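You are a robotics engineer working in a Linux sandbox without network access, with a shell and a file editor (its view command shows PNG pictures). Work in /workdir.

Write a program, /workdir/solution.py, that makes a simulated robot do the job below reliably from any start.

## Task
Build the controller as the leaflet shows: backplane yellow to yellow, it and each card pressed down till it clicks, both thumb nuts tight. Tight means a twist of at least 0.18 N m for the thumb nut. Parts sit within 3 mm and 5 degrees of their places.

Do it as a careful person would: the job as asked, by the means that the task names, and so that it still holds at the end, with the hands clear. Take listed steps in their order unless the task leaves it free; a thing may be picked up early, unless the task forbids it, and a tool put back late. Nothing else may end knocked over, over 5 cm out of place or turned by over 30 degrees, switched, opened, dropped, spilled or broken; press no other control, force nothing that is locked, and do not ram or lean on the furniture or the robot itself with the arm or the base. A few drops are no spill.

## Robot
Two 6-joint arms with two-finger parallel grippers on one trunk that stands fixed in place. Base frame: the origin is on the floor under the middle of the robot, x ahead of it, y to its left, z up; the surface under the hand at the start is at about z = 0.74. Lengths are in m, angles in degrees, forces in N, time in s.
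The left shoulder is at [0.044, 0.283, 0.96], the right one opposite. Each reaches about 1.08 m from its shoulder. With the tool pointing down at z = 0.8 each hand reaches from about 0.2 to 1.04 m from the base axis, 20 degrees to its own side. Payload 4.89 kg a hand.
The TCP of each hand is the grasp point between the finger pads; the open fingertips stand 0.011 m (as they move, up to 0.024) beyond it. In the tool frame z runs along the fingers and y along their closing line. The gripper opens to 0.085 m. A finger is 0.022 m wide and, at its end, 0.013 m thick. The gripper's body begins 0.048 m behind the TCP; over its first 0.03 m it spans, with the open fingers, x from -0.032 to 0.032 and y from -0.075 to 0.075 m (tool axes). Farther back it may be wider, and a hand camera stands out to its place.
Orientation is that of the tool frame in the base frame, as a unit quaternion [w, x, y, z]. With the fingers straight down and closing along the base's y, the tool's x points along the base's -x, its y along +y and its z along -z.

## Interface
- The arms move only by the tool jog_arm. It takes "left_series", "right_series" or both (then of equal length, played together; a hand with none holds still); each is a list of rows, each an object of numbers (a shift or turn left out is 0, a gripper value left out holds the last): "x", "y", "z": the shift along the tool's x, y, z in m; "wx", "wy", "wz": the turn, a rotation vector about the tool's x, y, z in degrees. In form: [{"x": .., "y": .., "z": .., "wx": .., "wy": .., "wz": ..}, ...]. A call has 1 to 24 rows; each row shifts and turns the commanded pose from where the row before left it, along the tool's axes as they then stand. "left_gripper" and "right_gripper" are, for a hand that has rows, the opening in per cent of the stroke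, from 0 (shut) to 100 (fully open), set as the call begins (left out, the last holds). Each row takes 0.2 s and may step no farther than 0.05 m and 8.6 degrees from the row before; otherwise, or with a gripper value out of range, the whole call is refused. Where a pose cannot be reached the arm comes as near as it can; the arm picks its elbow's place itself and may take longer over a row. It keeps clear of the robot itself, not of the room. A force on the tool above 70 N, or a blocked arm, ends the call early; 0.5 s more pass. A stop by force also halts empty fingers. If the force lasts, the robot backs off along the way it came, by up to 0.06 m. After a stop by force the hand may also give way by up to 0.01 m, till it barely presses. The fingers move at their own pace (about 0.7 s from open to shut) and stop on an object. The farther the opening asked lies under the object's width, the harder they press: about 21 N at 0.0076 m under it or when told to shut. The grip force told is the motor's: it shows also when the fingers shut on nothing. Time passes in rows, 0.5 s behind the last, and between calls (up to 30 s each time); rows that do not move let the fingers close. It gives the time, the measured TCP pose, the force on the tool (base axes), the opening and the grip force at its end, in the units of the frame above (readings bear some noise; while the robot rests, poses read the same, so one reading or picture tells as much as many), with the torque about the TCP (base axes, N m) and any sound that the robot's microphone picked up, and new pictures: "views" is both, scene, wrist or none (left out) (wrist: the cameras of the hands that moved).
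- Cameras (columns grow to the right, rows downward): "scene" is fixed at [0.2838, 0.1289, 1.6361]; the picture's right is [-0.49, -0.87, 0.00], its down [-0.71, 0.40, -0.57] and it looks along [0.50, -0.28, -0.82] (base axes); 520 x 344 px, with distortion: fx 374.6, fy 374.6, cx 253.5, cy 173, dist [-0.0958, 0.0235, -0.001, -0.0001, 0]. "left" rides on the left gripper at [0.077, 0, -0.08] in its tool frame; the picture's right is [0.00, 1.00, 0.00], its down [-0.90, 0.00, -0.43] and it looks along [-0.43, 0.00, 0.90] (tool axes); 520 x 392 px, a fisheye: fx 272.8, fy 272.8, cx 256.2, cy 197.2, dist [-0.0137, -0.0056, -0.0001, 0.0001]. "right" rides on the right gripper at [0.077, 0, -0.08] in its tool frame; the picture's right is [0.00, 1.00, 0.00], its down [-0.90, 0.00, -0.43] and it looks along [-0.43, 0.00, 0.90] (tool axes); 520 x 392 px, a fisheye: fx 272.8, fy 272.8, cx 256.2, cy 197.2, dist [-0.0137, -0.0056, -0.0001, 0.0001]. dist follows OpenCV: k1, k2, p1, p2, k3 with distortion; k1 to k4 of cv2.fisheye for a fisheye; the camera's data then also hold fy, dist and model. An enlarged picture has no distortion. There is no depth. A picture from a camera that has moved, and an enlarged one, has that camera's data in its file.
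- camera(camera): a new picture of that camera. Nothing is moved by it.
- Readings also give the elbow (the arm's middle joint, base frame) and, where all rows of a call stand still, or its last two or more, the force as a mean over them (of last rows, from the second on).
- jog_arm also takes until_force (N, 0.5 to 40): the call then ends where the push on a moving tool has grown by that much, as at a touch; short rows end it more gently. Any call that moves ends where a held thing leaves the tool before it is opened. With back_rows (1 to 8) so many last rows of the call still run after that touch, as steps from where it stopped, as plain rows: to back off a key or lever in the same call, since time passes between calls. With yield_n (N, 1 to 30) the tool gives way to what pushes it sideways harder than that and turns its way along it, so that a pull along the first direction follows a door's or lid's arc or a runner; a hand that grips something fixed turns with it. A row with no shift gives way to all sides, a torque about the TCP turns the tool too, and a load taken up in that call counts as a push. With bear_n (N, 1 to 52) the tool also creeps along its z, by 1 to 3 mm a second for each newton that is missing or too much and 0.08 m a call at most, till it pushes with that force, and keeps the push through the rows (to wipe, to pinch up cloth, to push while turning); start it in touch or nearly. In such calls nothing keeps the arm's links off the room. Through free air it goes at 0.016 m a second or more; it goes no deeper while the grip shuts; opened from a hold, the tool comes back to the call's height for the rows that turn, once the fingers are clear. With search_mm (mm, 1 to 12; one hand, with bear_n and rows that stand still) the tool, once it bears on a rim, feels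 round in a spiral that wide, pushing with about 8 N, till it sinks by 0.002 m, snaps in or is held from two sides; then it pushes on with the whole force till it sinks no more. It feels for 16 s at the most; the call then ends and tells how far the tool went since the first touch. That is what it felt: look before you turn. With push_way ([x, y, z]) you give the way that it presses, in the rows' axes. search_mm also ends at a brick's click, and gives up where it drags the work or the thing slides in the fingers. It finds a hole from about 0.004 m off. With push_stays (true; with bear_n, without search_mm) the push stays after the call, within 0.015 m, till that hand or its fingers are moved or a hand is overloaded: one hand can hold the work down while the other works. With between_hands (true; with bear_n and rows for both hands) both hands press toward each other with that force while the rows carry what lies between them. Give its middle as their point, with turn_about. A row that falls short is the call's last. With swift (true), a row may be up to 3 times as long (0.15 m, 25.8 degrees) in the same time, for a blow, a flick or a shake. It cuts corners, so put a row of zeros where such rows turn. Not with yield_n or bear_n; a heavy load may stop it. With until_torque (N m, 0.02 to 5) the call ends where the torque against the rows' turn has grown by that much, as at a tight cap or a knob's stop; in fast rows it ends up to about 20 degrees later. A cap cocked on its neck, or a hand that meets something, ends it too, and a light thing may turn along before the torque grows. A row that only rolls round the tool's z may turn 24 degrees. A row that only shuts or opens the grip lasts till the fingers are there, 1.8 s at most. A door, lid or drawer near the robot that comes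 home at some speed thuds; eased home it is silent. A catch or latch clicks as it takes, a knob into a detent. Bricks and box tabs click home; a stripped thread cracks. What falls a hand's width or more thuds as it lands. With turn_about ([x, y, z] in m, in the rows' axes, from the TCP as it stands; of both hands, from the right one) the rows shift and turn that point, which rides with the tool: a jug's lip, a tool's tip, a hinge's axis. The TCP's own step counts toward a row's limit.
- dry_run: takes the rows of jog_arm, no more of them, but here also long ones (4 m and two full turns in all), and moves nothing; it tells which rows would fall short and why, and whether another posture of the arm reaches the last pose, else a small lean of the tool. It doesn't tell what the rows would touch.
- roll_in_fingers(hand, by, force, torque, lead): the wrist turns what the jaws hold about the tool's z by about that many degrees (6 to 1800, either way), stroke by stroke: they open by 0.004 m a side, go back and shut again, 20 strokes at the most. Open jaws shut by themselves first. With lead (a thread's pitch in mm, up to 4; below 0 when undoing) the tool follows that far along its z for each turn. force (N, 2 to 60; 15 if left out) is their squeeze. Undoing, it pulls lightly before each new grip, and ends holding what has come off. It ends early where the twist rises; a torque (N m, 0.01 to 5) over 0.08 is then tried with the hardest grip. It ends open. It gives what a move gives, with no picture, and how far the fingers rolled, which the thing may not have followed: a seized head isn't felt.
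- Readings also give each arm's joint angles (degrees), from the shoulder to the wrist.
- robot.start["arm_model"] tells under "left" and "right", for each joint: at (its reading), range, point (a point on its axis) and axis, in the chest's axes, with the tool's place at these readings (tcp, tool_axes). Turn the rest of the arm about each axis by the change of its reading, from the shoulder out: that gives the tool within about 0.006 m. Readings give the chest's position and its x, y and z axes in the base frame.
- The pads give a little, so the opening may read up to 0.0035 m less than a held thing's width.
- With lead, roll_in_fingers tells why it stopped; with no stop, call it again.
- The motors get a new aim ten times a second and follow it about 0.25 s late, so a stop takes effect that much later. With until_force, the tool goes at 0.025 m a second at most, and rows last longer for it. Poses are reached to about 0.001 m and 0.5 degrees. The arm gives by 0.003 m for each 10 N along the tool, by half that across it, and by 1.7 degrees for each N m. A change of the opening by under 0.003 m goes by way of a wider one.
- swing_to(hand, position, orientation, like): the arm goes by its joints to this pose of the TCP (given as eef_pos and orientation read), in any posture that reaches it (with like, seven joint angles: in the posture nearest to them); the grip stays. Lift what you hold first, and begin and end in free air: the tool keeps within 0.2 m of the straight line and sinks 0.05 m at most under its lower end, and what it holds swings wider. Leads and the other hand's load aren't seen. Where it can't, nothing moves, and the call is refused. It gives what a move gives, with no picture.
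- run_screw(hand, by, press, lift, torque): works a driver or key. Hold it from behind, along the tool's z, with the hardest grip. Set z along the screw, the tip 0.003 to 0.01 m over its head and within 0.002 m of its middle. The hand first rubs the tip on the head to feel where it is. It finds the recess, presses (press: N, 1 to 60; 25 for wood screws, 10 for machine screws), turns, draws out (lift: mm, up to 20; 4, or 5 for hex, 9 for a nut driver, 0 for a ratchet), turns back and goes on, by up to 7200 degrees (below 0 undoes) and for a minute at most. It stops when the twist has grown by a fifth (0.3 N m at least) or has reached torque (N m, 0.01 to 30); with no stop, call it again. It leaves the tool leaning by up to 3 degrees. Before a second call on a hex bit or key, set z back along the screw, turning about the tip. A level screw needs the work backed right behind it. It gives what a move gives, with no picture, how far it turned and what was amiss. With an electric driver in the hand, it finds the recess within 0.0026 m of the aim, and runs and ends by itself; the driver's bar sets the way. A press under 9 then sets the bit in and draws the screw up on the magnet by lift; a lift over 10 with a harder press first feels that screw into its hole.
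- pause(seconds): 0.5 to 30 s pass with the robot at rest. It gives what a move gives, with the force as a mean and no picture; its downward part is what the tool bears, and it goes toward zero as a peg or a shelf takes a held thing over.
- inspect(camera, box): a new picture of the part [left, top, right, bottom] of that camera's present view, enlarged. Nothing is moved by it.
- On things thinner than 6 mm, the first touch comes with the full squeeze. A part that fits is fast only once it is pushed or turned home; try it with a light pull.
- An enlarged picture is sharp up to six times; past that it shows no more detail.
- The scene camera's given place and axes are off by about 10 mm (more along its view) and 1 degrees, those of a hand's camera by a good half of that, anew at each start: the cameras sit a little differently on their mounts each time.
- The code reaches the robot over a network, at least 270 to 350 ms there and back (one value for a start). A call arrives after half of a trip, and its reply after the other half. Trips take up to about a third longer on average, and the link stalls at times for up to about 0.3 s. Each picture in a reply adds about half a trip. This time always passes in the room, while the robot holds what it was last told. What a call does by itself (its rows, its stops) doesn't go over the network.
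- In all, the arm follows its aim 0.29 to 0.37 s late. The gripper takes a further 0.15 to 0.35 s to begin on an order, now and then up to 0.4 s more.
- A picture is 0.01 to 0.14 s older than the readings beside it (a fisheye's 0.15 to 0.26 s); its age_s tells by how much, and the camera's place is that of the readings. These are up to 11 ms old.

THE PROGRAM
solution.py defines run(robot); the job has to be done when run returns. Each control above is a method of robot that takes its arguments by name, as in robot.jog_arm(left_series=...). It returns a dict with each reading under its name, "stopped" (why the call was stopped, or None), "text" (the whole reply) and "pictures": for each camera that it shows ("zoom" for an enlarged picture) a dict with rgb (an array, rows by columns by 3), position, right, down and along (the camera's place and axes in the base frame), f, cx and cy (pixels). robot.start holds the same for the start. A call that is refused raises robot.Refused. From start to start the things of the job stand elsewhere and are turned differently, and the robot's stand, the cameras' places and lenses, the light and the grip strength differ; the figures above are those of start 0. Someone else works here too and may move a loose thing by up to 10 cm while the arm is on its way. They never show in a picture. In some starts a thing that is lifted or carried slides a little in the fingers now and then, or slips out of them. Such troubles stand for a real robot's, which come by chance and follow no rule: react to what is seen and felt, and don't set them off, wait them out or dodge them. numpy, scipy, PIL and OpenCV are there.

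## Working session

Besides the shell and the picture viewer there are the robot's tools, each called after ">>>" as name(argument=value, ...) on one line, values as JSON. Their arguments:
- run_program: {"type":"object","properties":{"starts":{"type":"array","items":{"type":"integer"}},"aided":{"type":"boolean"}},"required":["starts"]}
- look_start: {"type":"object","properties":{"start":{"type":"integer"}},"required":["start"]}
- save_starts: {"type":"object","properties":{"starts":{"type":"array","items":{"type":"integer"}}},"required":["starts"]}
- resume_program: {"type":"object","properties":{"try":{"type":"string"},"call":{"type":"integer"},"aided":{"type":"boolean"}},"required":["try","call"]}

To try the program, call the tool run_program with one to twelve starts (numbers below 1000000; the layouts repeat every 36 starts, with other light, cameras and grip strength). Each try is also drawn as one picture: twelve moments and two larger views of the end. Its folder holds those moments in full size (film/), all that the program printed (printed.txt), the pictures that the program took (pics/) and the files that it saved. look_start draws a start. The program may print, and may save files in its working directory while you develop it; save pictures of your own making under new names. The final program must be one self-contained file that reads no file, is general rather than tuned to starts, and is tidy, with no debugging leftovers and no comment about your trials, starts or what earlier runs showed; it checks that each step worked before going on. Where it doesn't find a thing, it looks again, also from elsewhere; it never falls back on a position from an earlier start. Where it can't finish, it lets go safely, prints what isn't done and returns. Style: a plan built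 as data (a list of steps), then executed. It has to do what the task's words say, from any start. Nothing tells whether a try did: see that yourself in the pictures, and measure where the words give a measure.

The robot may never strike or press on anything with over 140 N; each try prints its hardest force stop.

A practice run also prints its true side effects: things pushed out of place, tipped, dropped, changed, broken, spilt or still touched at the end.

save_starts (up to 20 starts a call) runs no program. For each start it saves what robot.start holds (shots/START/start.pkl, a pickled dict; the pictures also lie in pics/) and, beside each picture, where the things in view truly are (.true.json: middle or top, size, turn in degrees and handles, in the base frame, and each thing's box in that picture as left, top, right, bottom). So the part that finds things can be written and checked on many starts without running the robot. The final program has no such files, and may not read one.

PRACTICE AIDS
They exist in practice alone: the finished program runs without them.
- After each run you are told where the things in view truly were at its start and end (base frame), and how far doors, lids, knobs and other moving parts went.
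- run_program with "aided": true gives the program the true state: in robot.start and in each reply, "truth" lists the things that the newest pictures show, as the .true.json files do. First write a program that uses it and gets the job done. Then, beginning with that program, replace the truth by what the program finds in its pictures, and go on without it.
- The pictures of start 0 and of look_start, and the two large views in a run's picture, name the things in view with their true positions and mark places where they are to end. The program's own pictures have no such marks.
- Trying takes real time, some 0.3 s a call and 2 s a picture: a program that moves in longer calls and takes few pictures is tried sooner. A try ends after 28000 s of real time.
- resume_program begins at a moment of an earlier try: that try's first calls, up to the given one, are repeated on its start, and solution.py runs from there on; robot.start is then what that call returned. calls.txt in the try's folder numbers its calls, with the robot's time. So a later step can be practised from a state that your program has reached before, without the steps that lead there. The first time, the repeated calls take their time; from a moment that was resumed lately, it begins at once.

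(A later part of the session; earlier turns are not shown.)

```bash
cd /workdir && wc -l src/*.py && cat src/a_geometry.py src/b_shapes.py src/c_arm.py
```

```text
  123 src/a_geometry.py
  182 src/b_shapes.py
  183 src/c_arm.py
  337 src/d_fitting.py
  139 src/d_fitting2.py
  116 src/e_planning.py
  106 src/f_plan.py
  202 src/g_bench.py
  222 src/g_planner.py
  403 src/h_job.py
   12 src/z_run.py
 2025 total
"""Builds the controller of the leaflet: backplane, six cards, filter, fan, bar and two thumb nuts.

Lengths are in mm and angles in degrees; poses are 4 x 4 matrices. Parts are found by fitting
their edges to the pictures of the hand cameras, which are first calibrated on the fingers.
"""
import collections
import contextlib
import functools
import itertools
import re
from dataclasses import dataclass, replace

import cv2
import numpy as np
from numpy.linalg import inv
from scipy.ndimage import median_filter, minimum_filter
from scipy.optimize import linear_sum_assignment
from scipy.spatial.transform import Rotation

TABLE = 740.0
SIDES = ("right", "left")


class Trouble(Exception):
    """A step did not go as it should."""


class Stuck(Exception):
    """The job cannot go on."""


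# ---------------------------------------------------------------- poses

def pose(x=0.0, y=0.0, z=0.0, yaw=0.0):
    c, s = np.cos(np.radians(yaw)), np.sin(np.radians(yaw))
    return np.array([[c, -s, 0, x], [s, c, 0, y], [0, 0, 1, z], [0, 0, 0, 1.0]])


def turn(x=0.0, y=0.0, z=0.0):
    """The pose of a rotation vector."""
    T = np.eye(4)
    T[:3, :3] = cv2.Rodrigues(np.radians([float(x), float(y), float(z)]))[0]
    return T


def twist(v):
    """The pose of a shift and a rotation vector."""
    T = turn(*v[3:])
    T[:3, 3] = v[:3]
    return T


def untwist(T):
    return np.r_[T[:3, 3], Rotation.from_matrix(T[:3, :3]).as_rotvec(degrees=True)]


def placed(points):
    """The poses that stand at these points."""
    T = np.tile(np.eye(4), points.shape[:-1] + (1, 1))
    T[..., :3, 3] = points
    return T


def apply(T, points):
    return np.asarray(points, float) @ T[:3, :3].T + T[:3, 3]


def nudged(T, v):
    """T shifted and turned about its own origin, along the base's axes."""
    out = turn(*v[3:]) @ T
    out[:3, 3] = T[:3, 3] + v[:3]
    return out


def offset(A, B):
    """The nudge that takes A to B."""
    spin = Rotation.from_matrix(B[:3, :3] @ A[:3, :3].T).as_rotvec(degrees=True)
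    return np.r_[B[:3, 3] - A[:3, 3], spin]


def raised(T, height):
    return pose(z=height) @ T


def backed(T, way):
    """A tool pose drawn back along the fingers."""
    return T @ pose(z=-way)


def on_table(T):
    return pose(*T[:2, 3], TABLE, yaw_of(T))


def yaw_of(T):
    return np.degrees(np.arctan2(T[1, 0], T[0, 0]))


def tilt_of(T):
    return np.degrees(np.arccos(np.clip(T[..., 2, 2], -1, 1)))


def rotation_between(a, b):
    """The rotation vector that turns one direction into another."""
    axis = np.cross(a, b)
    return axis / norm(axis) * np.degrees(np.arctan2(norm(axis), np.dot(a, b))) if norm(axis) > 1e-9 else np.array(
        [180.0 * (np.dot(a, b) < 0), 0, 0])


def wrap(angle):
    return (angle + 180) % 360 - 180


def norm(v):
    return float(np.linalg.norm(v))


def lengths(vectors):
    return np.linalg.norm(vectors, axis=-1)


DOWN = np.diag([-1.0, 1, -1, 1])
PAD_MIDDLE = pose(z=15)
MOUNT = pose(77, 0, -80) @ turn(y=-25.5) @ pose(yaw=90)


# ---------------------------------------------------------------- shapes

def box(x, y, z):
    """A box from three ranges; a single number stands for a range to both sides."""
    return np.array([np.sort([-r, r] if np.isscalar(r) else r) for r in (x, y, z)], float).T


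def mirrored(axis, *boxes):
    flip = np.where(np.arange(3) == "xy".index(axis), -1, 1)
    return [*boxes, *(np.sort(b * flip, axis=0) for b in boxes)]


def shifted(boxes, xs):
    return [b + [x, 0, 0] for x in xs for b in boxes]


def ring(x, z, radius, count=12):
    angles = np.linspace(0, 2 * np.pi, count + 1)
    points = np.c_[x + radius * np.cos(angles), radius * np.sin(angles), np.full(count + 1, z)]
    return list(zip(points, points[1:]))


def corners(b):
    return np.array(list(itertools.product(*b.T)))


def outline(boxes):
    return [(c[i], c[i | bit]) for c in map(corners, boxes) for i in range(8) for bit in (1, 2, 4) if not i & bit]


def dotted(lines, spacing):
    """The lines cut into short pieces."""
    pieces = []
    for a, b in np.array(lines, float):
        count = max(1, round(norm(b - a) / spacing))
        pieces += [a + np.outer([k + 0.12, k + 0.88], b - a) / count for k in range(count)]
    return np.array(pieces)


def hidden(points, eye, boxes):
    """Which of the points the boxes hide from the eye."""
    rays = (eye - points).T
    rays = 1 / np.where(np.abs(rays) < 1e-9, 1e-9, rays)[:, None]
    low, high = ((boxes[:, k].T[..., None] + inset - points.T[:, None]) * rays for k, inset in ((0, 0.15), (1, -0.15)))
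    enter, leave = np.minimum(low, high).max(0), np.maximum(low, high).min(0)
    return ((enter < leave) & (leave > 0) & (enter < 1)).any(0)


def spots(xs, ys, z):
    return [(x, y, z) for x in xs for y in ys]


class Shape:
    """Solid boxes, and the pieces of edge and coloured spots by which they are recognised."""

    def __init__(self, boxes, lines=None, spacing=8.0, **colours):
        self.boxes = np.array(boxes)
        self.pieces = dotted(outline(boxes) if lines is None else lines, spacing)
        self.colours = {colour: np.array(points, float) for colour, points in colours.items()}
        self.bounds = np.array([self.boxes[:, 0].min(0), self.boxes[:, 1].max(0)])
        self.middle = self.bounds.mean(0)

    def holding(self, part, slot, *colours):
        """This shape with a part that stands in one of its slots."""
        shift = [slot, 0, HOLDER_FLOOR]
        both = Shape(np.r_[self.boxes, part.boxes + shift], **self.colours,
                     **{colour: part.colours[colour] + shift for colour in colours})
        both.pieces = np.r_[self.pieces, part.pieces + shift]
        return both


@dataclass(eq=False)
class Thing:
    """A thing in the room. Its pose is given in the frame of the arm or thing that holds it, else in the base's."""
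    name: str
    shape: Shape
    pose: np.ndarray = None
    holder: object = None
    step: object = None

    @property
    def place(self):
        return self.holder.place @ self.pose if self.holder else self.pose

    @property
    def pivot(self):
        """The frame, given in its own, along and about which it may be out of place."""
        return inv(self.pose) @ PAD_MIDDLE if isinstance(self.holder, Arm) else pose(*self.shape.middle)

    def twisted(self, v):
        return self.pose @ self.pivot @ twist(v) @ inv(self.pivot)

    def hand_to(self, holder):
        self.pose, self.holder = inv(holder.place) @ self.place if holder else self.place, holder


# Each part's origin is the middle of its underside. In the finished controller all parts lie as
# the cage does: x along it, away from its yellow end.
CARD_SLOTS = (-98, -70, -42, -14, 14, 42)
FAN_SLOT, FILTER_SLOT, STUD = 78, 104, 124
RACK_SLOTS, STAND_SLOTS, HOLDER_FLOOR = (-85, -51, -17, 17, 51, 85), (25, -25), 5


def cage_shape():
    frame = [box(130, 58, (0.5, 6.5)), *mirrored("y", box(130, (54, 58), (45.3, 57))),
             *mirrored("x", box((118.3, 130), 54, (6.5, 57)), box((118.3, 130), 10.7, (57, 101.3))),
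             *shifted(mirrored("y", box(4.6, (46.4, 53.8), (6.5, 58.2))), CARD_SLOTS + (FAN_SLOT, FILTER_SLOT)),
             box((-116.8, -113), 45, (6.5, 12)), box((56, 60), 45, (6.5, 12)),
             *mirrored("y", box((-113, 56), (41.1, 45), (6.5, 12)))]
    marks = [((x + side, -58, 57), (x + side, -54, 57)) for x in CARD_SLOTS for side in (-9, 9)]
    return Shape(frame + shifted([box(3, 3, (101, 118))], (-STUD, STUD)), outline(frame) + marks,
                 yellow=spots([-124], [-45, -35, -25, 25, 35, 45], 57))


def holder_shape(length, slots):
    guides = shifted(mirrored("y", box(4.8, (46, 53.8), (4.2, 39))), slots)
    return Shape([box(length, 56, (0, 4.2)), *mirrored("y", box(11.4, (56, 77.3), (0, 2))), *guides],
                 dark=spots([5 - length, 0, length - 5], [-45, -20, 20, 45], 4.2), white=spots([-7, 7], [-72, 72], 2))


def card_shape(colour, parts_depth):
    board, handle = box(0.9, 49.8, (8.5, 73)), box(5.8, 23.6, (69.7, 86.6))
    tab, parts = box(0.9, (-35, 22.5), (0, 8.5)), box((0.9, parts_depth), 33, (17, 56))
    coloured = (spots([0], [-16, -8, 0, 8, 16], 86.6) + spots([-5.8], [-12, -6, 0, 6, 12], 80)
                + spots([-0.9, 0.9], [-42, 42], 30) + spots([-0.9, 0.9], [-42, 42], 64))
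    return Shape([handle, board, tab, parts], outline([handle, board]), 5.0, **{colour: coloured})


def cassette_shape(thickness, colour):
    handle, body = box(min(thickness, 5.9), 23.5, (79.2, 93.4)), box(thickness, 43.8, (0, 79.2))
    coloured = (spots([0], [-16, 0, 16], 93.4) + spots([0], [-35, 35], 79.2)
                + spots([-thickness, thickness], [-40, 40], 10) + spots([-thickness, thickness], [-40, 40], 55))
    return Shape([handle, body, *mirrored("y", box(0.8, (43.8, 50), (2, 69.5)))], spacing=5.0, **{colour: coloured})


def backplane_shape():
    solid = [box(83.8, 41, (0, 1.6)), *shifted([box(5.3, (-38.4, 26.4), (1.6, 11.2))], range(-70, 71, 28))]
    slots = [((x + side, -34, 11.2), (x + side, 22, 11.2)) for x in range(-70, 71, 28) for side in (-1.5, 1.5)]
    return Shape(solid, outline(solid) + slots, yellow=spots([-80], range(-30, 31, 15), 1.6),
                 green=spots(range(-56, 57, 28), [-25, 0, 35], 1.6))


def bar_shape():
    solid = [box(135, 8.9, (0, 9.7))]
    return Shape(solid, outline(solid) + ring(-STUD, 9.7, 3.9, 8) + ring(STUD, 9.7, 3.9, 8),
                 even=spots(range(-105, 106, 15), [0], 9.7), bare=spots(range(-120, 121, 20), [-26, 26], 0))


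def nut_shape():
    wheel = [box(x, y, (5, 13.6)) for x, y in ((12.2, 4.5), (4.5, 12.2), (9.1, 9.1))]
    rings = [ring(0, z, *size) for z, *size in ((13.6, 13.4, 16), (5, 13.4, 16), (13.6, 3.5, 8), (0, 6.5), (0, 3.5, 8))]
    return Shape(wheel + [box(4.4, 4.4, (0, 5))], sum(rings, []),
                 yellow=[point for z in (13.6, 5) for point, _ in ring(0, z, 9.5, 6)])


def pads_shape():
    """The pads of the open fingers and the rim of the palm, in the tool frame."""
    lines = np.array([((11, 49.2, -26.4), (11, 49.2, 7)), ((11, 44.1, -26.4), (11, 44.1, 7)),
                      ((-11, 42.7, -24.4), (-11, 42.7, 7)), ((-7, 42.7, 11.1), (7, 42.7, 11.1)),
                      ((8.7, 44.2, 10.6), (8.7, 49.2, 10.6)), ((11, 44.5, -26.4), (11, 49.7, -26.4)),
                      ((15, 10, -52.1), (15, 19, -52.1))])
    return Shape([box(1, 1, (-200, -199))], [*lines, *(lines * [1, -1, 1])], 4.0)


CAGE, BACKPLANE, BAR, NUT, PADS = cage_shape(), backplane_shape(), bar_shape(), nut_shape(), pads_shape()
RACK, STAND = holder_shape(102, RACK_SLOTS), holder_shape(50, STAND_SLOTS)
FAN, FILTER = cassette_shape(8.8, "dark"), cassette_shape(3.9, "orange")
CARDS = {colour: card_shape(colour, depth) for colour, depth in dict(red=12, blue=4, white=4, green=4, yellow=11).items()}
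LOADED_RACK = functools.reduce(lambda rack, slot: rack.holding(CARDS["blue"], slot), RACK_SLOTS, RACK)
LOADED_STAND = STAND.holding(FAN, STAND_SLOTS[0]).holding(FILTER, STAND_SLOTS[1], "orange")
FULL_CAGE = Shape([box(130, 58, (0, 60)), box(110, 50, (60, 90)), box(135, 24, (90, 112))])


def hand_in_view(opening):
    """Boxes that cover what the fingers and the palm hide from the hand's own camera."""
    inner, tip = opening / 2 + 0.3, fingertip(opening)
    return np.array(mirrored("y", box(12, (inner, inner + 7.5), (-20, tip + 1)),
                             box(12, (inner + 7, inner + 14), (-20, tip - 4)),
                             box(19, (inner - 0.12 * opening, inner + 42), (-80, tip - 38)))
                    + [box(16, 45, (-80, -51))])


# ---------------------------------------------------------------- arms

SHOULDER = {"left": np.array([60.0, 420, 960]), "right": np.array([60.0, -420, 960])}
UPPER_ARM, FOREARM, WRIST_SIDE, WRIST_LINK, HAND_LENGTH = 425.0, 392.0, 134.0, 100.0, 242.0
STROKE = 85.0


def fingertip(opening):
    """How far the fingertips stand beyond the TCP."""
    return float(np.interp(opening, [0, 15, 26, 38, 51, 68, 85], [24, 24, 23.6, 22.7, 21.1, 17, 10.7]))


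@dataclass
class Posture:
    """Where the arm's links lie, with the elbow up, for a pose of the tool or for each of many."""
    heading: np.ndarray
    spare: np.ndarray
    roll: np.ndarray
    joints: tuple


def posture(side, T):
    inward = 1 if side == "right" else -1
    wrist = T[..., :3, 3] - HAND_LENGTH * T[..., :3, 2]
    away = wrist - SHOULDER[side]
    heading = np.arctan2(away[..., 1], away[..., 0]) - inward * np.arcsin(
        np.minimum(1, WRIST_SIDE / lengths(away[..., :2])))
    across = np.stack([-np.sin(heading), np.cos(heading), 0 * heading], -1)
    link = np.cross(T[..., :3, 2], across)
    link /= np.maximum(lengths(link), 1e-9)[..., None]
    knuckle = wrist - WRIST_LINK * link
    end = knuckle - inward * WRIST_SIDE * across
    span = end - SHOULDER[side]
    reach = lengths(span)[..., None]
    along = np.minimum(UPPER_ARM, (UPPER_ARM ** 2 - FOREARM ** 2 + reach ** 2) / (2 * reach))
    elbow = SHOULDER[side] + (span * along + np.cross(span, across) * np.sqrt(UPPER_ARM ** 2 - along ** 2)) / reach
    roll = np.arctan2(-(link * T[..., :3, 1]).sum(-1), -(link * T[..., :3, 0]).sum(-1))
    spare = np.minimum(UPPER_ARM + FOREARM - reach, reach - 230)[..., 0]
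    return Posture(np.degrees(heading), spare, np.degrees(roll), (wrist, knuckle, end, elbow))


def lean_and_yaw(side, T):
    """A tool pose as a yaw within the wrist's range, and a lean from the vertical that turns with it."""
    lean = rotation_between((0, 0, -1), T[:3, 2])
    yaw = yaw_of(turn(*-lean) @ T @ DOWN)
    arm = posture(side, T)
    near = arm.heading + arm.roll
    return np.r_[apply(pose(yaw=-yaw), lean), near + wrap(yaw - near)]


def between(side, A, B, step):
    """Poses from A to B that never take the wrist through the end of its range."""
    a, b = lean_and_yaw(side, A), lean_and_yaw(side, B)
    count = int(np.ceil(max(norm(B[:3, 3] - A[:3, 3]) / step, norm(b - a) / 7.5, 1e-6)))
    poses = []
    for share in np.arange(1, count + 1) / count:
        v = a + (b - a) * share
        poses.append(pose(*A[:3, 3] + (B[:3, 3] - A[:3, 3]) * share, v[3]) @ turn(*v[:3]) @ DOWN)
    return poses


class Arm:
    """One arm. Its moves are relative, so a Kalman filter keeps track of the commanded pose."""

    READING = np.diag([1.0] * 3 + [0.18 ** 2] * 3)

    def __init__(self, robot, side, sounds):
        self.robot, self.side, self.sounds = robot, side, sounds
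        self.reply = robot.start
        self.mount, self.table_colour, self.pinch = MOUNT, None, 0.0
        self.resync()

    def read(self, name):
        return np.array(self.reply[f"{self.side}_{name}"], float)

    @property
    def place(self):
        return self.T

    @property
    def measured(self):
        w, x, y, z = self.read("orientation")
        T = pose(*self.read("eef_pos") * 1000)
        T[:3, :3] = Rotation.from_quat([x, y, z, w]).as_matrix()
        return T

    @property
    def width(self):
        return float(self.read("width")) * 1000

    @property
    def force(self):
        return self.read("ft_force")

    @property
    def dropped(self):
        return self.width < self.pinch / 2

    def resync(self):
        self.T, self.doubt, self.seen_at = self.measured, self.READING.copy(), self.measured

    def advance(self, T):
        x, y, z = np.radians(T[:3, 3] - self.T[:3, 3])
        F = np.eye(6)
        F[:3, 3:] = [[0, z, -y], [-z, 0, x], [y, -x, 0]]
        self.T, self.doubt = T, F @ self.doubt @ F.T + self.READING * 1e-3

    def correct(self, pace):
        """Takes in the newest reading, if it is a fresh one of an unloaded arm. After a quick move it counts less."""
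        if norm(self.force) > 3.5 or norm(offset(self.seen_at, self.measured)) < 8:
            return
        self.seen_at = self.measured
        error = offset(self.T, self.measured)
        if norm(error[:3]) > 5 + pace / 4 or norm(error[3:]) > 1.5:
            return self.resync()
        gain = self.doubt @ inv(self.doubt + self.READING + np.diag([(pace / 12) ** 2] * 3 + [0] * 3))
        self.T, self.doubt = nudged(self.T, gain @ error), self.doubt - gain @ self.doubt

    def listen(self, reply):
        self.sounds.update(re.findall(r"\w+", " ".join(re.findall(r"heard: (.*)", reply["text"]))))
        return reply

    def take(self, reply):
        self.reply = self.listen(reply)
        return reply

    def jog(self, rows, opening=None, **options):
        options[f"{self.side}_series"] = rows
        if opening is not None:
            options[f"{self.side}_gripper"] = float(np.clip(opening / STROKE * 100, 0, 100))
        return self.take(self.robot.jog_arm(**options))

    def follow(self, poses, opening=None, **options):
        """Goes through the poses, one a row. Tells whether it got to the last."""
        steps = [untwist(inv(A) @ B) for A, B in zip([self.T] + poses, poses)]
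        pace = max(norm(v[:3]) + 4 * norm(v[3:]) for v in steps)
        while steps:
            chunk, steps = steps[:24], steps[24:]
            rows = [dict(zip(("x", "y", "z", "wx", "wy", "wz"), map(float, np.r_[v[:3] / 1000, v[3:]])))
                    for v in chunk]
            track = list(itertools.accumulate(map(twist, chunk), np.matmul, initial=self.T))
            reply = self.jog(rows, opening, **options)
            stop = reply["stopped"] or ""
            if self.dropped:
                self.resync()
                raise Trouble("the part slipped out of the fingers")
            if "as was asked" in stop and "row's line" in stop:
                row = int(re.search(r"row (\d+)", stop).group(1))
                self.stop_between(track[max(0, row - 3)], track[row])
                return False
            if stop or "out of reach" in reply["text"]:
                self.resync()
                raise Trouble(f"the {self.side} arm was held up ({stop or 'out of reach'})")
            self.advance(track[-1])
        self.correct(pace)
        return True

    def stop_between(self, A, B):
        way = offset(A, B)
        length = norm(way[:3])
        if length < 0.1:
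            return self.resync()
        line = np.r_[way[:3] / length, 0, 0, 0]
        self.advance(nudged(A, way * (offset(A, self.measured) @ line) / length))
        self.doubt += np.outer(line, line) * 1.0

    def move(self, *targets, step=48.0, angle=8.4, rest=1, opening=None, **options):
        poses = [self.T]
        for target in targets:
            start, way = poses[-1], offset(poses[-1], target)
            count = int(np.ceil(max(norm(way[:3]) / step, norm(way[3:]) / angle, 1e-6)))
            poses += [nudged(start, way * k / count) for k in range(1, count + 1)]
        return self.follow(poses[1:] + [poses[-1]] * rest, opening, **options)

    def feel(self, target, force, step, rest=0):
        """Moves slowly toward the target. Tells whether it met something on the way."""
        return not self.move(target, step=step, angle=2.0, rest=rest, until_force=force)

    def grip(self, opening):
        self.pinch = 0.0
        self.jog([{"x": 0.0}] * 2, opening)
```

```bash
cd /workdir && cat src/e_planning.py src/f_plan.py
```

```text
# ---------------------------------------------------------------- room to move

HOVER, FAR = 25.0, 30.0
BENCH_TOP = Thing("table", Shape([box(2000, 2000, (-50, 0))], spacing=4000), pose(z=TABLE))
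JOINT = box(56, 56, 56)


def apart(boxes, others, frames):
    """For each frame, how far each of the other boxes lies from each of the boxes, along the boxes' axes."""
    middles = (frames[:, :3, :3] @ others.mean(1).T + frames[:, :3, 3:])[:, :, None]
    spans = (np.abs(frames[:, :3, :3]) @ np.ptp(others, axis=1).T / 2)[:, :, None]
    return (np.abs(middles - boxes.mean(1).T[..., None]) - spans - np.ptp(boxes, axis=1).T[..., None] / 2).max(1)


def gap(boxes, others, frames):
    """The least distance between two sets of boxes, of which the second lies in each of the frames."""
    return np.maximum(apart(boxes, others, frames), apart(others, boxes, inv(frames)).transpose(0, 2, 1)).min((1, 2))


def clearance(boxes, frames, things):
    """How far the things are from the boxes in each of the frames; FAR at the most."""
    back, hull = inv(frames.reshape(-1, 4, 4)), np.array([[boxes[:, 0].min(0), boxes[:, 1].max(0)]])
    least = np.full(len(back), FAR)
    for thing in things:
        places = back @ thing.place
        near = np.flatnonzero(gap(hull, thing.shape.bounds[None], places) < least)
        for some in np.array_split(near, len(near) // 500 + 1) if len(near) else ():
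            least[some] = np.minimum(least[some], gap(boxes, thing.shape.boxes, places[some]))
    return least.reshape(frames.shape[:-2])


def finger_boxes(width, opening):
    """The room that the fingers take as they shut from an opening to a width."""
    inner, outer, tip = width / 2, opening / 2, fingertip(width)
    return np.array(mirrored("y", box(7, (inner, outer + 7), (tip - 4, tip)),
                             box(11, (inner, outer + 13), (tip - 38, tip - 4))))


def hand_boxes(opening):
    inner, tip = opening / 2, fingertip(opening)
    return np.array([box(20, inner + 20, (-50, tip - 34)), box(15, inner + 38, (-50, tip - 42)),
                     box(20, 76, (-120, -42)), box(38, 45, (-240, -48)), box((-56, 102), 25, (-125, -72))])


def wrist_points(side, T):
    wrist, knuckle, end, elbow = posture(side, T).joints
    return np.stack([wrist, knuckle, (knuckle + end) / 2, end, 0.8 * end + 0.2 * elbow], -2)


def strain(side, T, caution):
    """How near the arm is to its limits; infinite past them."""
    arm, lean = posture(side, T), 180 - tilt_of(T)
    roll = np.abs(arm.roll)
    effort = 0.25 * np.maximum(0, 45 - arm.spare) + 0.2 * np.maximum(0, roll - 140) + 0.01 * roll + 0.5 * lean
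    return np.where((arm.spare > 6 + caution) & (roll < 172.5 - caution / 4) & (lean < 62), effort, np.inf)


def hardship(side, T, hold, opening, things, caution, margin):
    """How hard it is to come to each of the tool poses and to leave it, with that margin to the things."""
    effort = strain(side, T, caution)

    def add(cost):
        left = effort < np.inf
        effort[left] += cost(T[left], margin[left])

    def cramp(room, least):
        return np.where(room > least, 2 * np.maximum(0, 7 - room), np.inf)

    fingers, hand, solid = finger_boxes(hold.width, opening), hand_boxes(opening), things + [BENCH_TOP]
    add(lambda T, _: np.maximum(strain(side, backed(T, HOVER), caution), strain(side, raised(T, hold.rise), caution))
        - strain(side, T, caution))
    add(lambda T, _: np.where(clearance(fingers, T, [BENCH_TOP]) > 0.4, 0, np.inf))
    add(lambda T, more: cramp(clearance(hand, T, solid), 3 + more))
    add(lambda T, more: cramp(clearance(fingers, T, things), 1 + more))
    add(lambda T, _: cramp(clearance(JOINT[None], placed(wrist_points(side, T)), solid).min(1), 8))
    add(lambda T, _: cramp(clearance(np.r_[fingers, hand], backed(T, HOVER), things), 1))
    return effort


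def cells(points):
    """The indices of these points in the maps of the bench."""
    index = np.rint((points[..., :2] - BENCH[0, 0]) / CELL).astype(int)
    return tuple(np.moveaxis(np.clip(index, 0, np.array(BENCH.shape[:2]) - 1), -1, 0))


def heights(things, margin=0):
    """A map of the things' tops, widened by the margin. It is 0 where there are none."""
    tops = np.zeros(BENCH.shape[:2], np.float32)
    solids = [apply(thing.place, corners(b)) for thing in things for b in thing.shape.boxes]
    for points in sorted(solids, key=lambda points: points[:, 2].max()):
        cv2.fillConvexPoly(tops, cv2.convexHull(np.c_[cells(points)[::-1]].astype(np.int32)), points[:, 2].max())
    return cv2.dilate(tops, disc(2 * margin / CELL))


def inland(mask):
    """How far each cell lies within a mask of the bench."""
    return cv2.distanceTransform(mask.astype(np.uint8), cv2.DIST_L2, 3) * CELL


def skimming(side, way, points, relief, wall, slope):
    """The way lifted so that these points of the tool pass over the relief, and drawn back into reach and off the wall."""
    lowest, rows = way[:, 2, 3].copy(), np.arange(len(way))
    for _ in range(60):
        joints = (wrist_points(side, way)[:, :, None] + corners(JOINT) * [0.7, 0.7, 1]).reshape(len(way), -1, 3)
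        body = np.concatenate([points @ way[:, :3, :3].transpose(0, 2, 1) + way[:, None, :3, 3], joints], 1)
        least = np.maximum(lowest, way[:, 2, 3] + (relief[cells(body)] - body[..., 2]).max(1))
        lift = (least - slope * np.maximum(0, np.abs(rows[:, None] - rows) - 0.5)).max(1) - way[:, 2, 3]
        way[:, 2, 3] += lift
        stuck = (posture(side, way).spare < 6) | (wall[cells(body)] > body[..., 2] + lift[:, None]).any(1)
        if not stuck.any():
            break
        back = SHOULDER[side][:2] - way[stuck, :2, 3]
        way[stuck, :2, 3] += 4 * back / lengths(back)[:, None]
    return [*way, raised(way[-1], least[-1] - way[-1, 2, 3])]


# ---------------------------------------------------------------- the plan

UPRIGHT, UPSIDE_DOWN = (np.eye(4),), (turn(x=180),)
ON_A_FACE, ON_AN_EDGE = (turn(y=90), turn(y=-90)), (turn(x=90), turn(x=-90))
ALONG_X, ALONG_Y, ALL_ROUND = (90, -90), (0, 180), range(0, 360, 20)


@dataclass(frozen=True, eq=False)
class Grip:
    """An arm, and its tool's pose in the frame of the thing that it holds."""
    side: str
    hold: object
    grasp: np.ndarray
    effort: float


class Hold:
    """Grips from above on a thing that lies in one of some attitudes, with the fingertips down to one of the points.

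    The tool is turned by one of the yaws and leans about its closing line by up to lean. The openings are the
    thing's width, that of the fingers as they come and that as they go. Rise is the lift that frees the thing.
    """

    def __init__(self, points, yaws, lean, openings, rise=95, attitudes=UPRIGHT, seats=True, effort=0, clear_of=None):
        (self.width, self.opening, self.release), self.rise, self.seats = openings, rise, seats
        grasps = np.array([inv(attitude) @ self.from_above(apply(attitude, point), yaw, angle) for attitude, point, yaw, angle
                           in itertools.product(attitudes, points, yaws, range(-lean, lean + 1, 5))])
        if clear_of:
            hand = np.r_[finger_boxes(self.width + 3, self.opening), hand_boxes(self.opening)]
            grasps = grasps[clearance(hand, grasps, [Thing("", clear_of, np.eye(4))]) > 0.8]
        self.grips = [Grip(side, self, grasp, effort) for side in SIDES for grasp in grasps]

    def from_above(self, point, yaw, lean):
        c, s = np.cos(np.radians(lean)), abs(np.sin(np.radians(lean)))
        corner = max(9 * c + 7 * s, 5 * c + 11 * s)
        return raised(pose(*point, yaw), corner) @ DOWN @ turn(y=lean) @ pose(z=9 - fingertip(self.width))


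@dataclass(frozen=True)
class Step:
    """A part and its seat in the cage."""
    name: str
    shape: Shape
    x: float
    z: float
    entry: float            # the height over the seat at which it begins to slide in
    finish: str             # "click", "rest" or "screw"
    holds: tuple            # for the part as it is laid out
    spare_holds: tuple      # for the part once it has fallen
    top: tuple              # where it is pressed down
    drop: float = 0         # the height over the seat at which it is let go, if it slides in guides
    spins: tuple = (0,)     # the yaws that leave it as it was

    @property
    def attitudes(self):
        return ON_A_FACE if self.drop else UPRIGHT


def plate_holds(shape):
    """Holds for a card or a cassette that has fallen: by the ends or faces of its handle, or by its rim."""
    (_, _, low), (half, end, top) = shape.boxes[0]
    (_, _, foot), (thin, side, _) = shape.boxes[1]
    spare = functools.partial(Hold, clear_of=shape)
    ends, faces, rim = (2 * size + np.array([0.4, 17, room]) for size, room in ((end, 9), (half, 5), (thin, 12)))
    return (*(spare(spots([way * depth for depth in (half - 1, half - 4)], [0], z), ALONG_Y, 60, ends, attitudes=[lying])
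              for way, lying in zip((1, -1), ON_A_FACE) for z in (top - 5, top - 1.5)),
            spare([(0, 0, top - 10)], ALONG_Y, 45, ends, effort=5),
            spare(spots([0], [-14, 0, 14], top - 10), ALONG_X, 60, faces, effort=5),
            *(spare([(0, way * (end - 14), top - 5)], ALONG_X, 40, faces, attitudes=[lying], effort=10)
              for way, lying in zip((1, -1), ON_AN_EDGE)),
            *(spare([(0, way * (side - 12), z) for z in (foot + 10, low - 30, low - 14)], ALONG_X, 50, rim,
                    attitudes=[lying], seats=False, effort=25) for way, lying in zip((1, -1), ON_AN_EDGE)),
            spare(spots([0], [-25, 0, 25], 13), ALONG_X, 50, rim, attitudes=UPSIDE_DOWN, seats=False, effort=25))


def card_step(colour, slot):
    return Step(f"{colour} card", CARDS[colour], slot, 14.5, 38, "click", (BY_CARD_HANDLE,), plate_holds(CARDS[colour]),
                (0, 0, 86.6), drop=13)


BY_CONNECTORS = Hold([(0, -2, 2.8)], ALONG_X, 25, (38.3, 43, 43))
BY_ONE_CONNECTOR = Hold(spots(range(-70, 71, 28), [-6], 3.5), ALONG_Y, 50, (65.3, 80, 75), seats=False)
BY_CARD_HANDLE = Hold([(0, 0, 75)], ALONG_X, 40, (12.2, 21, 16))
BY_FAN_HANDLE = Hold([(0, 0, 82)], ALONG_X, 35, (11.9, 26, 16))
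BY_FILTER_HANDLE = Hold(spots([0], [-18, 18], 80.5), ALONG_X, 35, (7.9, 24, 12))
BY_BAR = tuple(Hold([(-x * way, 0, 1)], [90 - 90 * way], 30, (18.2, 30, 28), 25, effort=0.4 * x)
               for x in (28, 50) for way in (1, -1))
BY_FALLEN_BAR = (Hold(spots(range(-70, 71, 35), [0], 1.5), ALONG_Y, 45, (18.2, 32, 28), seats=False, effort=25),
                 *(Hold(spots([-40, 0, 40], [-6 * way], 4.85), ALONG_Y, 20, (10.1, 26, 26), attitudes=[lying], seats=False)
                   for way, lying in zip((1, -1), ON_AN_EDGE)))
BY_NUT = (Hold([(0, 0, 1.5)], ALL_ROUND, 0, (26.6, 42, 40), 25),
          Hold([(0, 0, 1.5)], ALL_ROUND, 50, (26.6, 42, 40), 25, seats=False))
BY_FALLEN_NUT = (Hold([(0, 0, 6)], ALL_ROUND, 60, (26.6, 38, 34), seats=False, effort=10),
                 Hold([(0, 0, 12.8)], ALL_ROUND, 60, (26.6, 42, 34), attitudes=UPSIDE_DOWN, seats=False))
BY_RAIL = Hold(spots([-14, 14], [-52.2, 52.2], 44), ALONG_Y, 25, (11.6, 28, 28), 25)

PLAN = [
    Step("backplane", BACKPLANE, -28, 11, 4, "click", (BY_CONNECTORS,), (BY_ONE_CONNECTOR,), (14, -6, 11.2)),
    *map(card_step, ("red", "blue", "white", "green", "green", "yellow"), CARD_SLOTS),
    Step("air filter", FILTER, FILTER_SLOT, 8, 51, "rest", (BY_FILTER_HANDLE,), plate_holds(FILTER), (0, 0, 93.4), drop=18),
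    Step("fan cassette", FAN, FAN_SLOT, 8, 51, "rest", (BY_FAN_HANDLE,), plate_holds(FAN), (0, 0, 93.4), drop=18),
    Step("retaining bar", BAR, 0, 102, 16, "rest", BY_BAR, BY_FALLEN_BAR, (0, 0, 9.7), spins=ALONG_Y),
    *(Step("thumb nut", NUT, x, 118, 0, "screw", BY_NUT, BY_FALLEN_NUT, None, spins=ALL_ROUND) for x in (-STUD, STUD)),
]
```

```bash
cd /workdir && cat src/g_planner.py
```

```text
# ---------------------------------------------------------------- choosing moves

RAKE_GAP = 8


@dataclass
class Move:
    """Takes a thing to a goal: to "install" it, "park" it in a slot, "lay" it down, "drag" it or "rake" it."""
    manner: str
    thing: Thing
    grip: Grip
    goal: np.ndarray = None


class Planner:
    """Chooses the arm, the grip and, where a part cannot go straight to its seat, the moves that come first."""

    def __init__(self, bench):
        self.bench, self.caution = bench, 0
        self.grip = None        # the one in use
        self.failed = []        # tool poses at which a grip has failed

    @contextlib.contextmanager
    def supposing(self, thing, place, without=()):
        before = thing.pose, self.bench.things
        thing.pose, self.bench.things = place, [other for other in self.bench.things if other not in without]
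        try:
            yield
        finally:
            thing.pose, self.bench.things = before

    # ---- grips

    def efforts(self, grips, places, things, leaving=False):
        """How hard it is to take, or leave, a thing at each of the places with each of the grips."""
        places, columns = np.array(places), [np.zeros((len(places), 0))]
        for (side, hold), group in itertools.groupby(grips, lambda grip: (grip.side, grip.hold)):
            T = places[:, None] @ np.array([grip.grasp for grip in group])
            margin = np.repeat(self.caution * (places[:, 2, 3] < TABLE + 3), T.shape[1])
            columns.append(hardship(side, T.reshape(-1, 4, 4), hold, hold.release if leaving else hold.opening,
                                    things, self.caution, margin).reshape(T.shape[:2]))
        return np.hstack(columns) + [grip.effort for grip in grips]

    def usable(self, holds, places, things, leaving=False):
        """The grips that serve at one of the places, each with its effort there."""
        grips = [grip for hold in holds for grip in hold.grips]
        efforts = self.efforts(grips, places, things, leaving).min(0)
        return [replace(grip, effort=effort) for grip, effort in zip(grips, efforts) if effort < np.inf]

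    def takes(self, part, things=None):
        """The grips by which the part can be taken where it is. One that has failed counts as harder."""
        if isinstance(part.holder, Arm):
            return [replace(self.grip, grasp=inv(part.pose))]
        holds = part.step.holds + (part.step.spare_holds if part in self.bench.astray() else ())
        return [replace(grip, effort=grip.effort + 40 * sum(norm(offset(T, part.place @ grip.grasp)) < 14 for T in self.failed))
                for grip in self.usable(holds, [part.place], things or self.bench.others(part))]

    def easiest(self, manner, thing, grips, goals, things, extra=0.0):
        """The easiest move with one of the grips to one of the goals, each of which may cost extra."""
        extra = np.broadcast_to(extra, len(goals))
        goals, extra = np.array(goals)[extra < np.inf], extra[extra < np.inf]
        if not (grips and len(goals)):
            return None
        drop = thing.step.drop if manner in ("install", "park") else 0
        efforts = self.efforts(grips, raised(goals, drop), things, leaving=True) + extra[:, None]
        goal, grip = np.unravel_index(efforts.argmin(), efforts.shape)
        return Move(manner, thing, grips[grip], goals[goal]) if efforts.min() < np.inf else None

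    def seating(self, part, holds, goals):
        """The grips that can put the part into one of these seats or slots."""
        return self.usable([hold for hold in holds if hold.seats], raised(np.array(goals), part.step.drop),
                           self.bench.others(part), leaving=True)

    def later(self, part):
        """The things that will be around when the part's turn comes."""
        bench, earlier = self.bench, self.bench.parts[:self.bench.parts.index(part)]
        return bench.others(part, *earlier) + [Thing("cage", FULL_CAGE, bench.cage.pose)] if part.shape in (
            BAR, NUT) else bench.others(part)

    # ---- moves of a part

    def route(self, part, things=None):
        """The move that takes the part straight to its seat."""
        grips = [grip for grip in self.takes(part, things) if grip.hold.seats]
        return self.easiest("install", part, grips, self.bench.seats(part), self.bench.others(part))

    def parking(self, part):
        """The move that stands the part in a slot from which it can go straight to its seat."""
        places, things = [place for _, place in self.bench.slots(part)], self.bench.others(part)
        if not places:
            return None
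        onward = self.efforts(self.seating(part, part.step.holds, self.bench.seats(part)), places, things)
        crowded = clearance(part.shape.boxes, np.array(places), [thing for thing in things if thing.step]) < 5
        extra = onward.min(1, initial=np.inf) + 0.03 * lengths((places - part.place)[:, :3, 3])
        return self.easiest("park", part, [grip for grip in self.takes(part) if grip.hold.seats], places, things,
                            np.where(crowded, np.inf, extra))

    def free_places(self, part, things):
        """The poses in which the part can lie on the free table, the handiest first."""
        room, middles = inland(self.bench.table & (heights(things) == 0)), BENCH[::6, ::6].reshape(-1, 2)
        reach = np.min([lengths(middles - shoulder[:2]) for shoulder in SHOULDER.values()], 0)
        effort = lengths(middles - part.place[:2, 3]) + 4 * np.maximum(0, reach - 820)
        efforts, places = [], []
        for lying, yaw in itertools.product(part.step.attitudes, ALL_ROUND[::6 if part.shape is NUT else 1]):
            T = grounded(part.shape, pose(yaw=yaw) @ lying @ pose(*-part.shape.middle))
            free = room[cells(middles[:, None] + apply(T, footprint(part.shape))[:, :2])].min(1)
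            fine = (free > 24) & (reach < 900)
            efforts.append((effort + 12 * np.maximum(0, 55 - free))[fine])
            places.append(placed(np.pad(middles[fine], ((0, 0), (0, 1)))) @ T)
        return np.concatenate(places)[np.argsort(np.concatenate(efforts))]

    def staging(self, part, track=()):
        """The move that lays the part on a free spot from which it can go on, off the track that the cage is to take."""
        bench, things = self.bench, self.bench.others(part) + list(track)
        grips = easiest_few(self.takes(part), 24)
        with self.supposing(bench.cage, track[0].pose if track else bench.cage.pose):
            goals = [*bench.seats(part), *(place for _, place in bench.slots(part))]
            onward = easiest_few(self.seating(part, part.step.holds + part.step.spare_holds, goals), 80)
            later = self.later(part)
        places = self.free_places(part, things) if grips and onward else ()
        for first in range(0, min(len(places), 4000), 250):
            some = places[first:first + 250]
            extra = self.efforts(onward, some, later).min(1) + 0.03 * np.arange(len(some))
            move = self.easiest("lay", part, grips, some, things, extra)
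            if move:
                return move
        return None

    def spreading(self, part):
        """The move that sets a fallen part down in the open, as near as may be to the way in which it should lie."""
        things, shape = self.bench.others(part), part.shape
        ups = np.r_[LINES, -LINES]
        wrong = np.degrees(np.arccos(np.max([ups @ lying[2, :3] for lying in part.step.attitudes], 0).clip(-1, 1)))
        tilted = [grounded(shape, turn(*rotation_between(up, (0, 0, 1))) @ pose(*-shape.middle)) for up in ups]
        spots_free = [apply(place, shape.middle)[:2] for place in self.free_places(part, things)[:900:150]]
        goals = [pose(*spot, 0, yaw) @ T for spot in spots_free for yaw in range(0, 360, 45) for T in tilted]
        return self.easiest("lay", part, easiest_few(self.takes(part), 16), goals, things,
                            np.tile(3 * wrong, len(goals) // len(ups)))

    def raking(self, part):
        """The move that pulls the bar across the table, with the open fingers behind it, to where it can be gripped."""
        things, holds = self.bench.others(part), [grip for hold in part.step.holds for grip in hold.grips]
        for way, hold in BEHIND_BAR.items() if part.shape is BAR else ():
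            grips = easiest_few(self.usable([hold], [part.pose], things), 6)
            pulls = np.array([(skew * far, way * far, 0) for far in range(20, 160, 12) for skew in (0, 0.2, -0.2, 0.4, -0.4)])
            ends, free = part.pose @ placed(pulls), clearance(BAR.boxes, part.pose @ placed(pulls * [[[0.5]], [[1]]]), things)
            if grips:
                extra = self.efforts(holds, ends, things).min(1) + 0.1 * lengths(pulls) + 0.2 * np.abs(pulls[:, 0])
                move = self.easiest("rake", part, grips, ends @ pose(y=way * RAKE_GAP), things,
                                    np.where(free.min(0) > 6, extra, np.inf))
                if move:
                    return move
        return None

    # ---- moves of the cage

    def reachable(self, part):
        """Whether the part can be got at, now or in its turn, and got into its seat with the cage where it is."""
        if part.holder:
            return self.route(part)
        return self.seating(part, part.step.holds, self.bench.seats(part)) and (
            part not in self.bench.things or self.takes(part) or self.takes(part, self.later(part)) or self.raking(part))

    def out_of_reach(self, likely=None):
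        parts = sorted(self.bench.to_do(), key=lambda part: part is not likely)
        return next((part for part in parts if not self.reachable(part)), None)

    def dragging(self):
        """The next move toward a place of the cage that serves: its drag, or that of a part out of its way."""
        bench, cage, loose = self.bench, self.bench.cage, self.bench.loose()
        fixed = [thing for thing in bench.others(cage, *loose) if thing.holder is not cage]
        solid, grips = block(cage), self.usable([BY_RAIL], [cage.pose], bench.others(cage))
        least, likely = min(8.0, clearance(solid.shape.boxes, cage.pose, fixed) - 1), None
        shifts = itertools.product(range(-160, 161, 20), range(-160, 161, 20), [0], [0], [0], (0, 25, -25, 50, -50))
        shifts = sorted(shifts, key=lambda shift: norm(shift[:2]) + 4 * abs(shift[5]))[1:]
        for overhang, shift in itertools.product((-10, 25), np.array(shifts)) if grips else ():
            places = np.array([nudged(cage.pose, shift * share) for share in (1, 0.75, 0.5, 0.25, 0.1)])
            if (not bench.table[cells(apply(places[0], footprint(CAGE, overhang)))].all()
                    or clearance(solid.shape.boxes, places, fixed).min() < least):
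                continue
            track = [replace(solid, pose=place) for place in places]
            blocking = [part for part in loose if clearance(part.shape.boxes, part.pose, track)
                        < min(18, clearance(part.shape.boxes, part.pose, [solid]) - 1)]
            with self.supposing(cage, places[0], without=blocking):
                likely = self.out_of_reach(likely)
            move = not likely and self.easiest("drag", cage, grips, places[:1], fixed)
            move = move and all(map(self.takes, blocking)) and (self.staging(blocking[0], track) if blocking else move)
            if move:
                return move
        return None

    # ---- what comes next

    def preparation(self):
        """The next move that has to be made before the cage is filled, if any. If it can, it leaves reach to spare."""
        for self.caution in (4, 0):
            if self.out_of_reach():
                move = self.dragging()
            else:
                awkward = [part for part in self.bench.loose() if not self.route(part, self.later(part))]
                move = next(filter(None, (self.staging(part) or self.raking(part) for part in awkward)), None)
            if move or not self.out_of_reach():
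                break
        self.caution = 0
        return move

    def next_move(self):
        """A part that is still held or has fallen is seen to first; else the plan's next part is."""
        bench, first = self.bench, self.bench.to_do()[0]
        for part in bench.parts:
            if isinstance(part.holder, Arm) or part in bench.astray():
                direct = part is first and not part.holder and self.route(part)
                return direct or self.parking(part) or self.staging(part) or self.spreading(part)
        return (first is bench.parts[0] and self.preparation() or self.route(first) or self.parking(first)
                or not first.holder and (self.staging(first) or self.raking(first)) or self.dragging())


def easiest_few(grips, count):
    limit = sorted(grip.effort for grip in grips)[:count][-1:]
    return [grip for grip in grips if grip.effort <= limit[0]]
```

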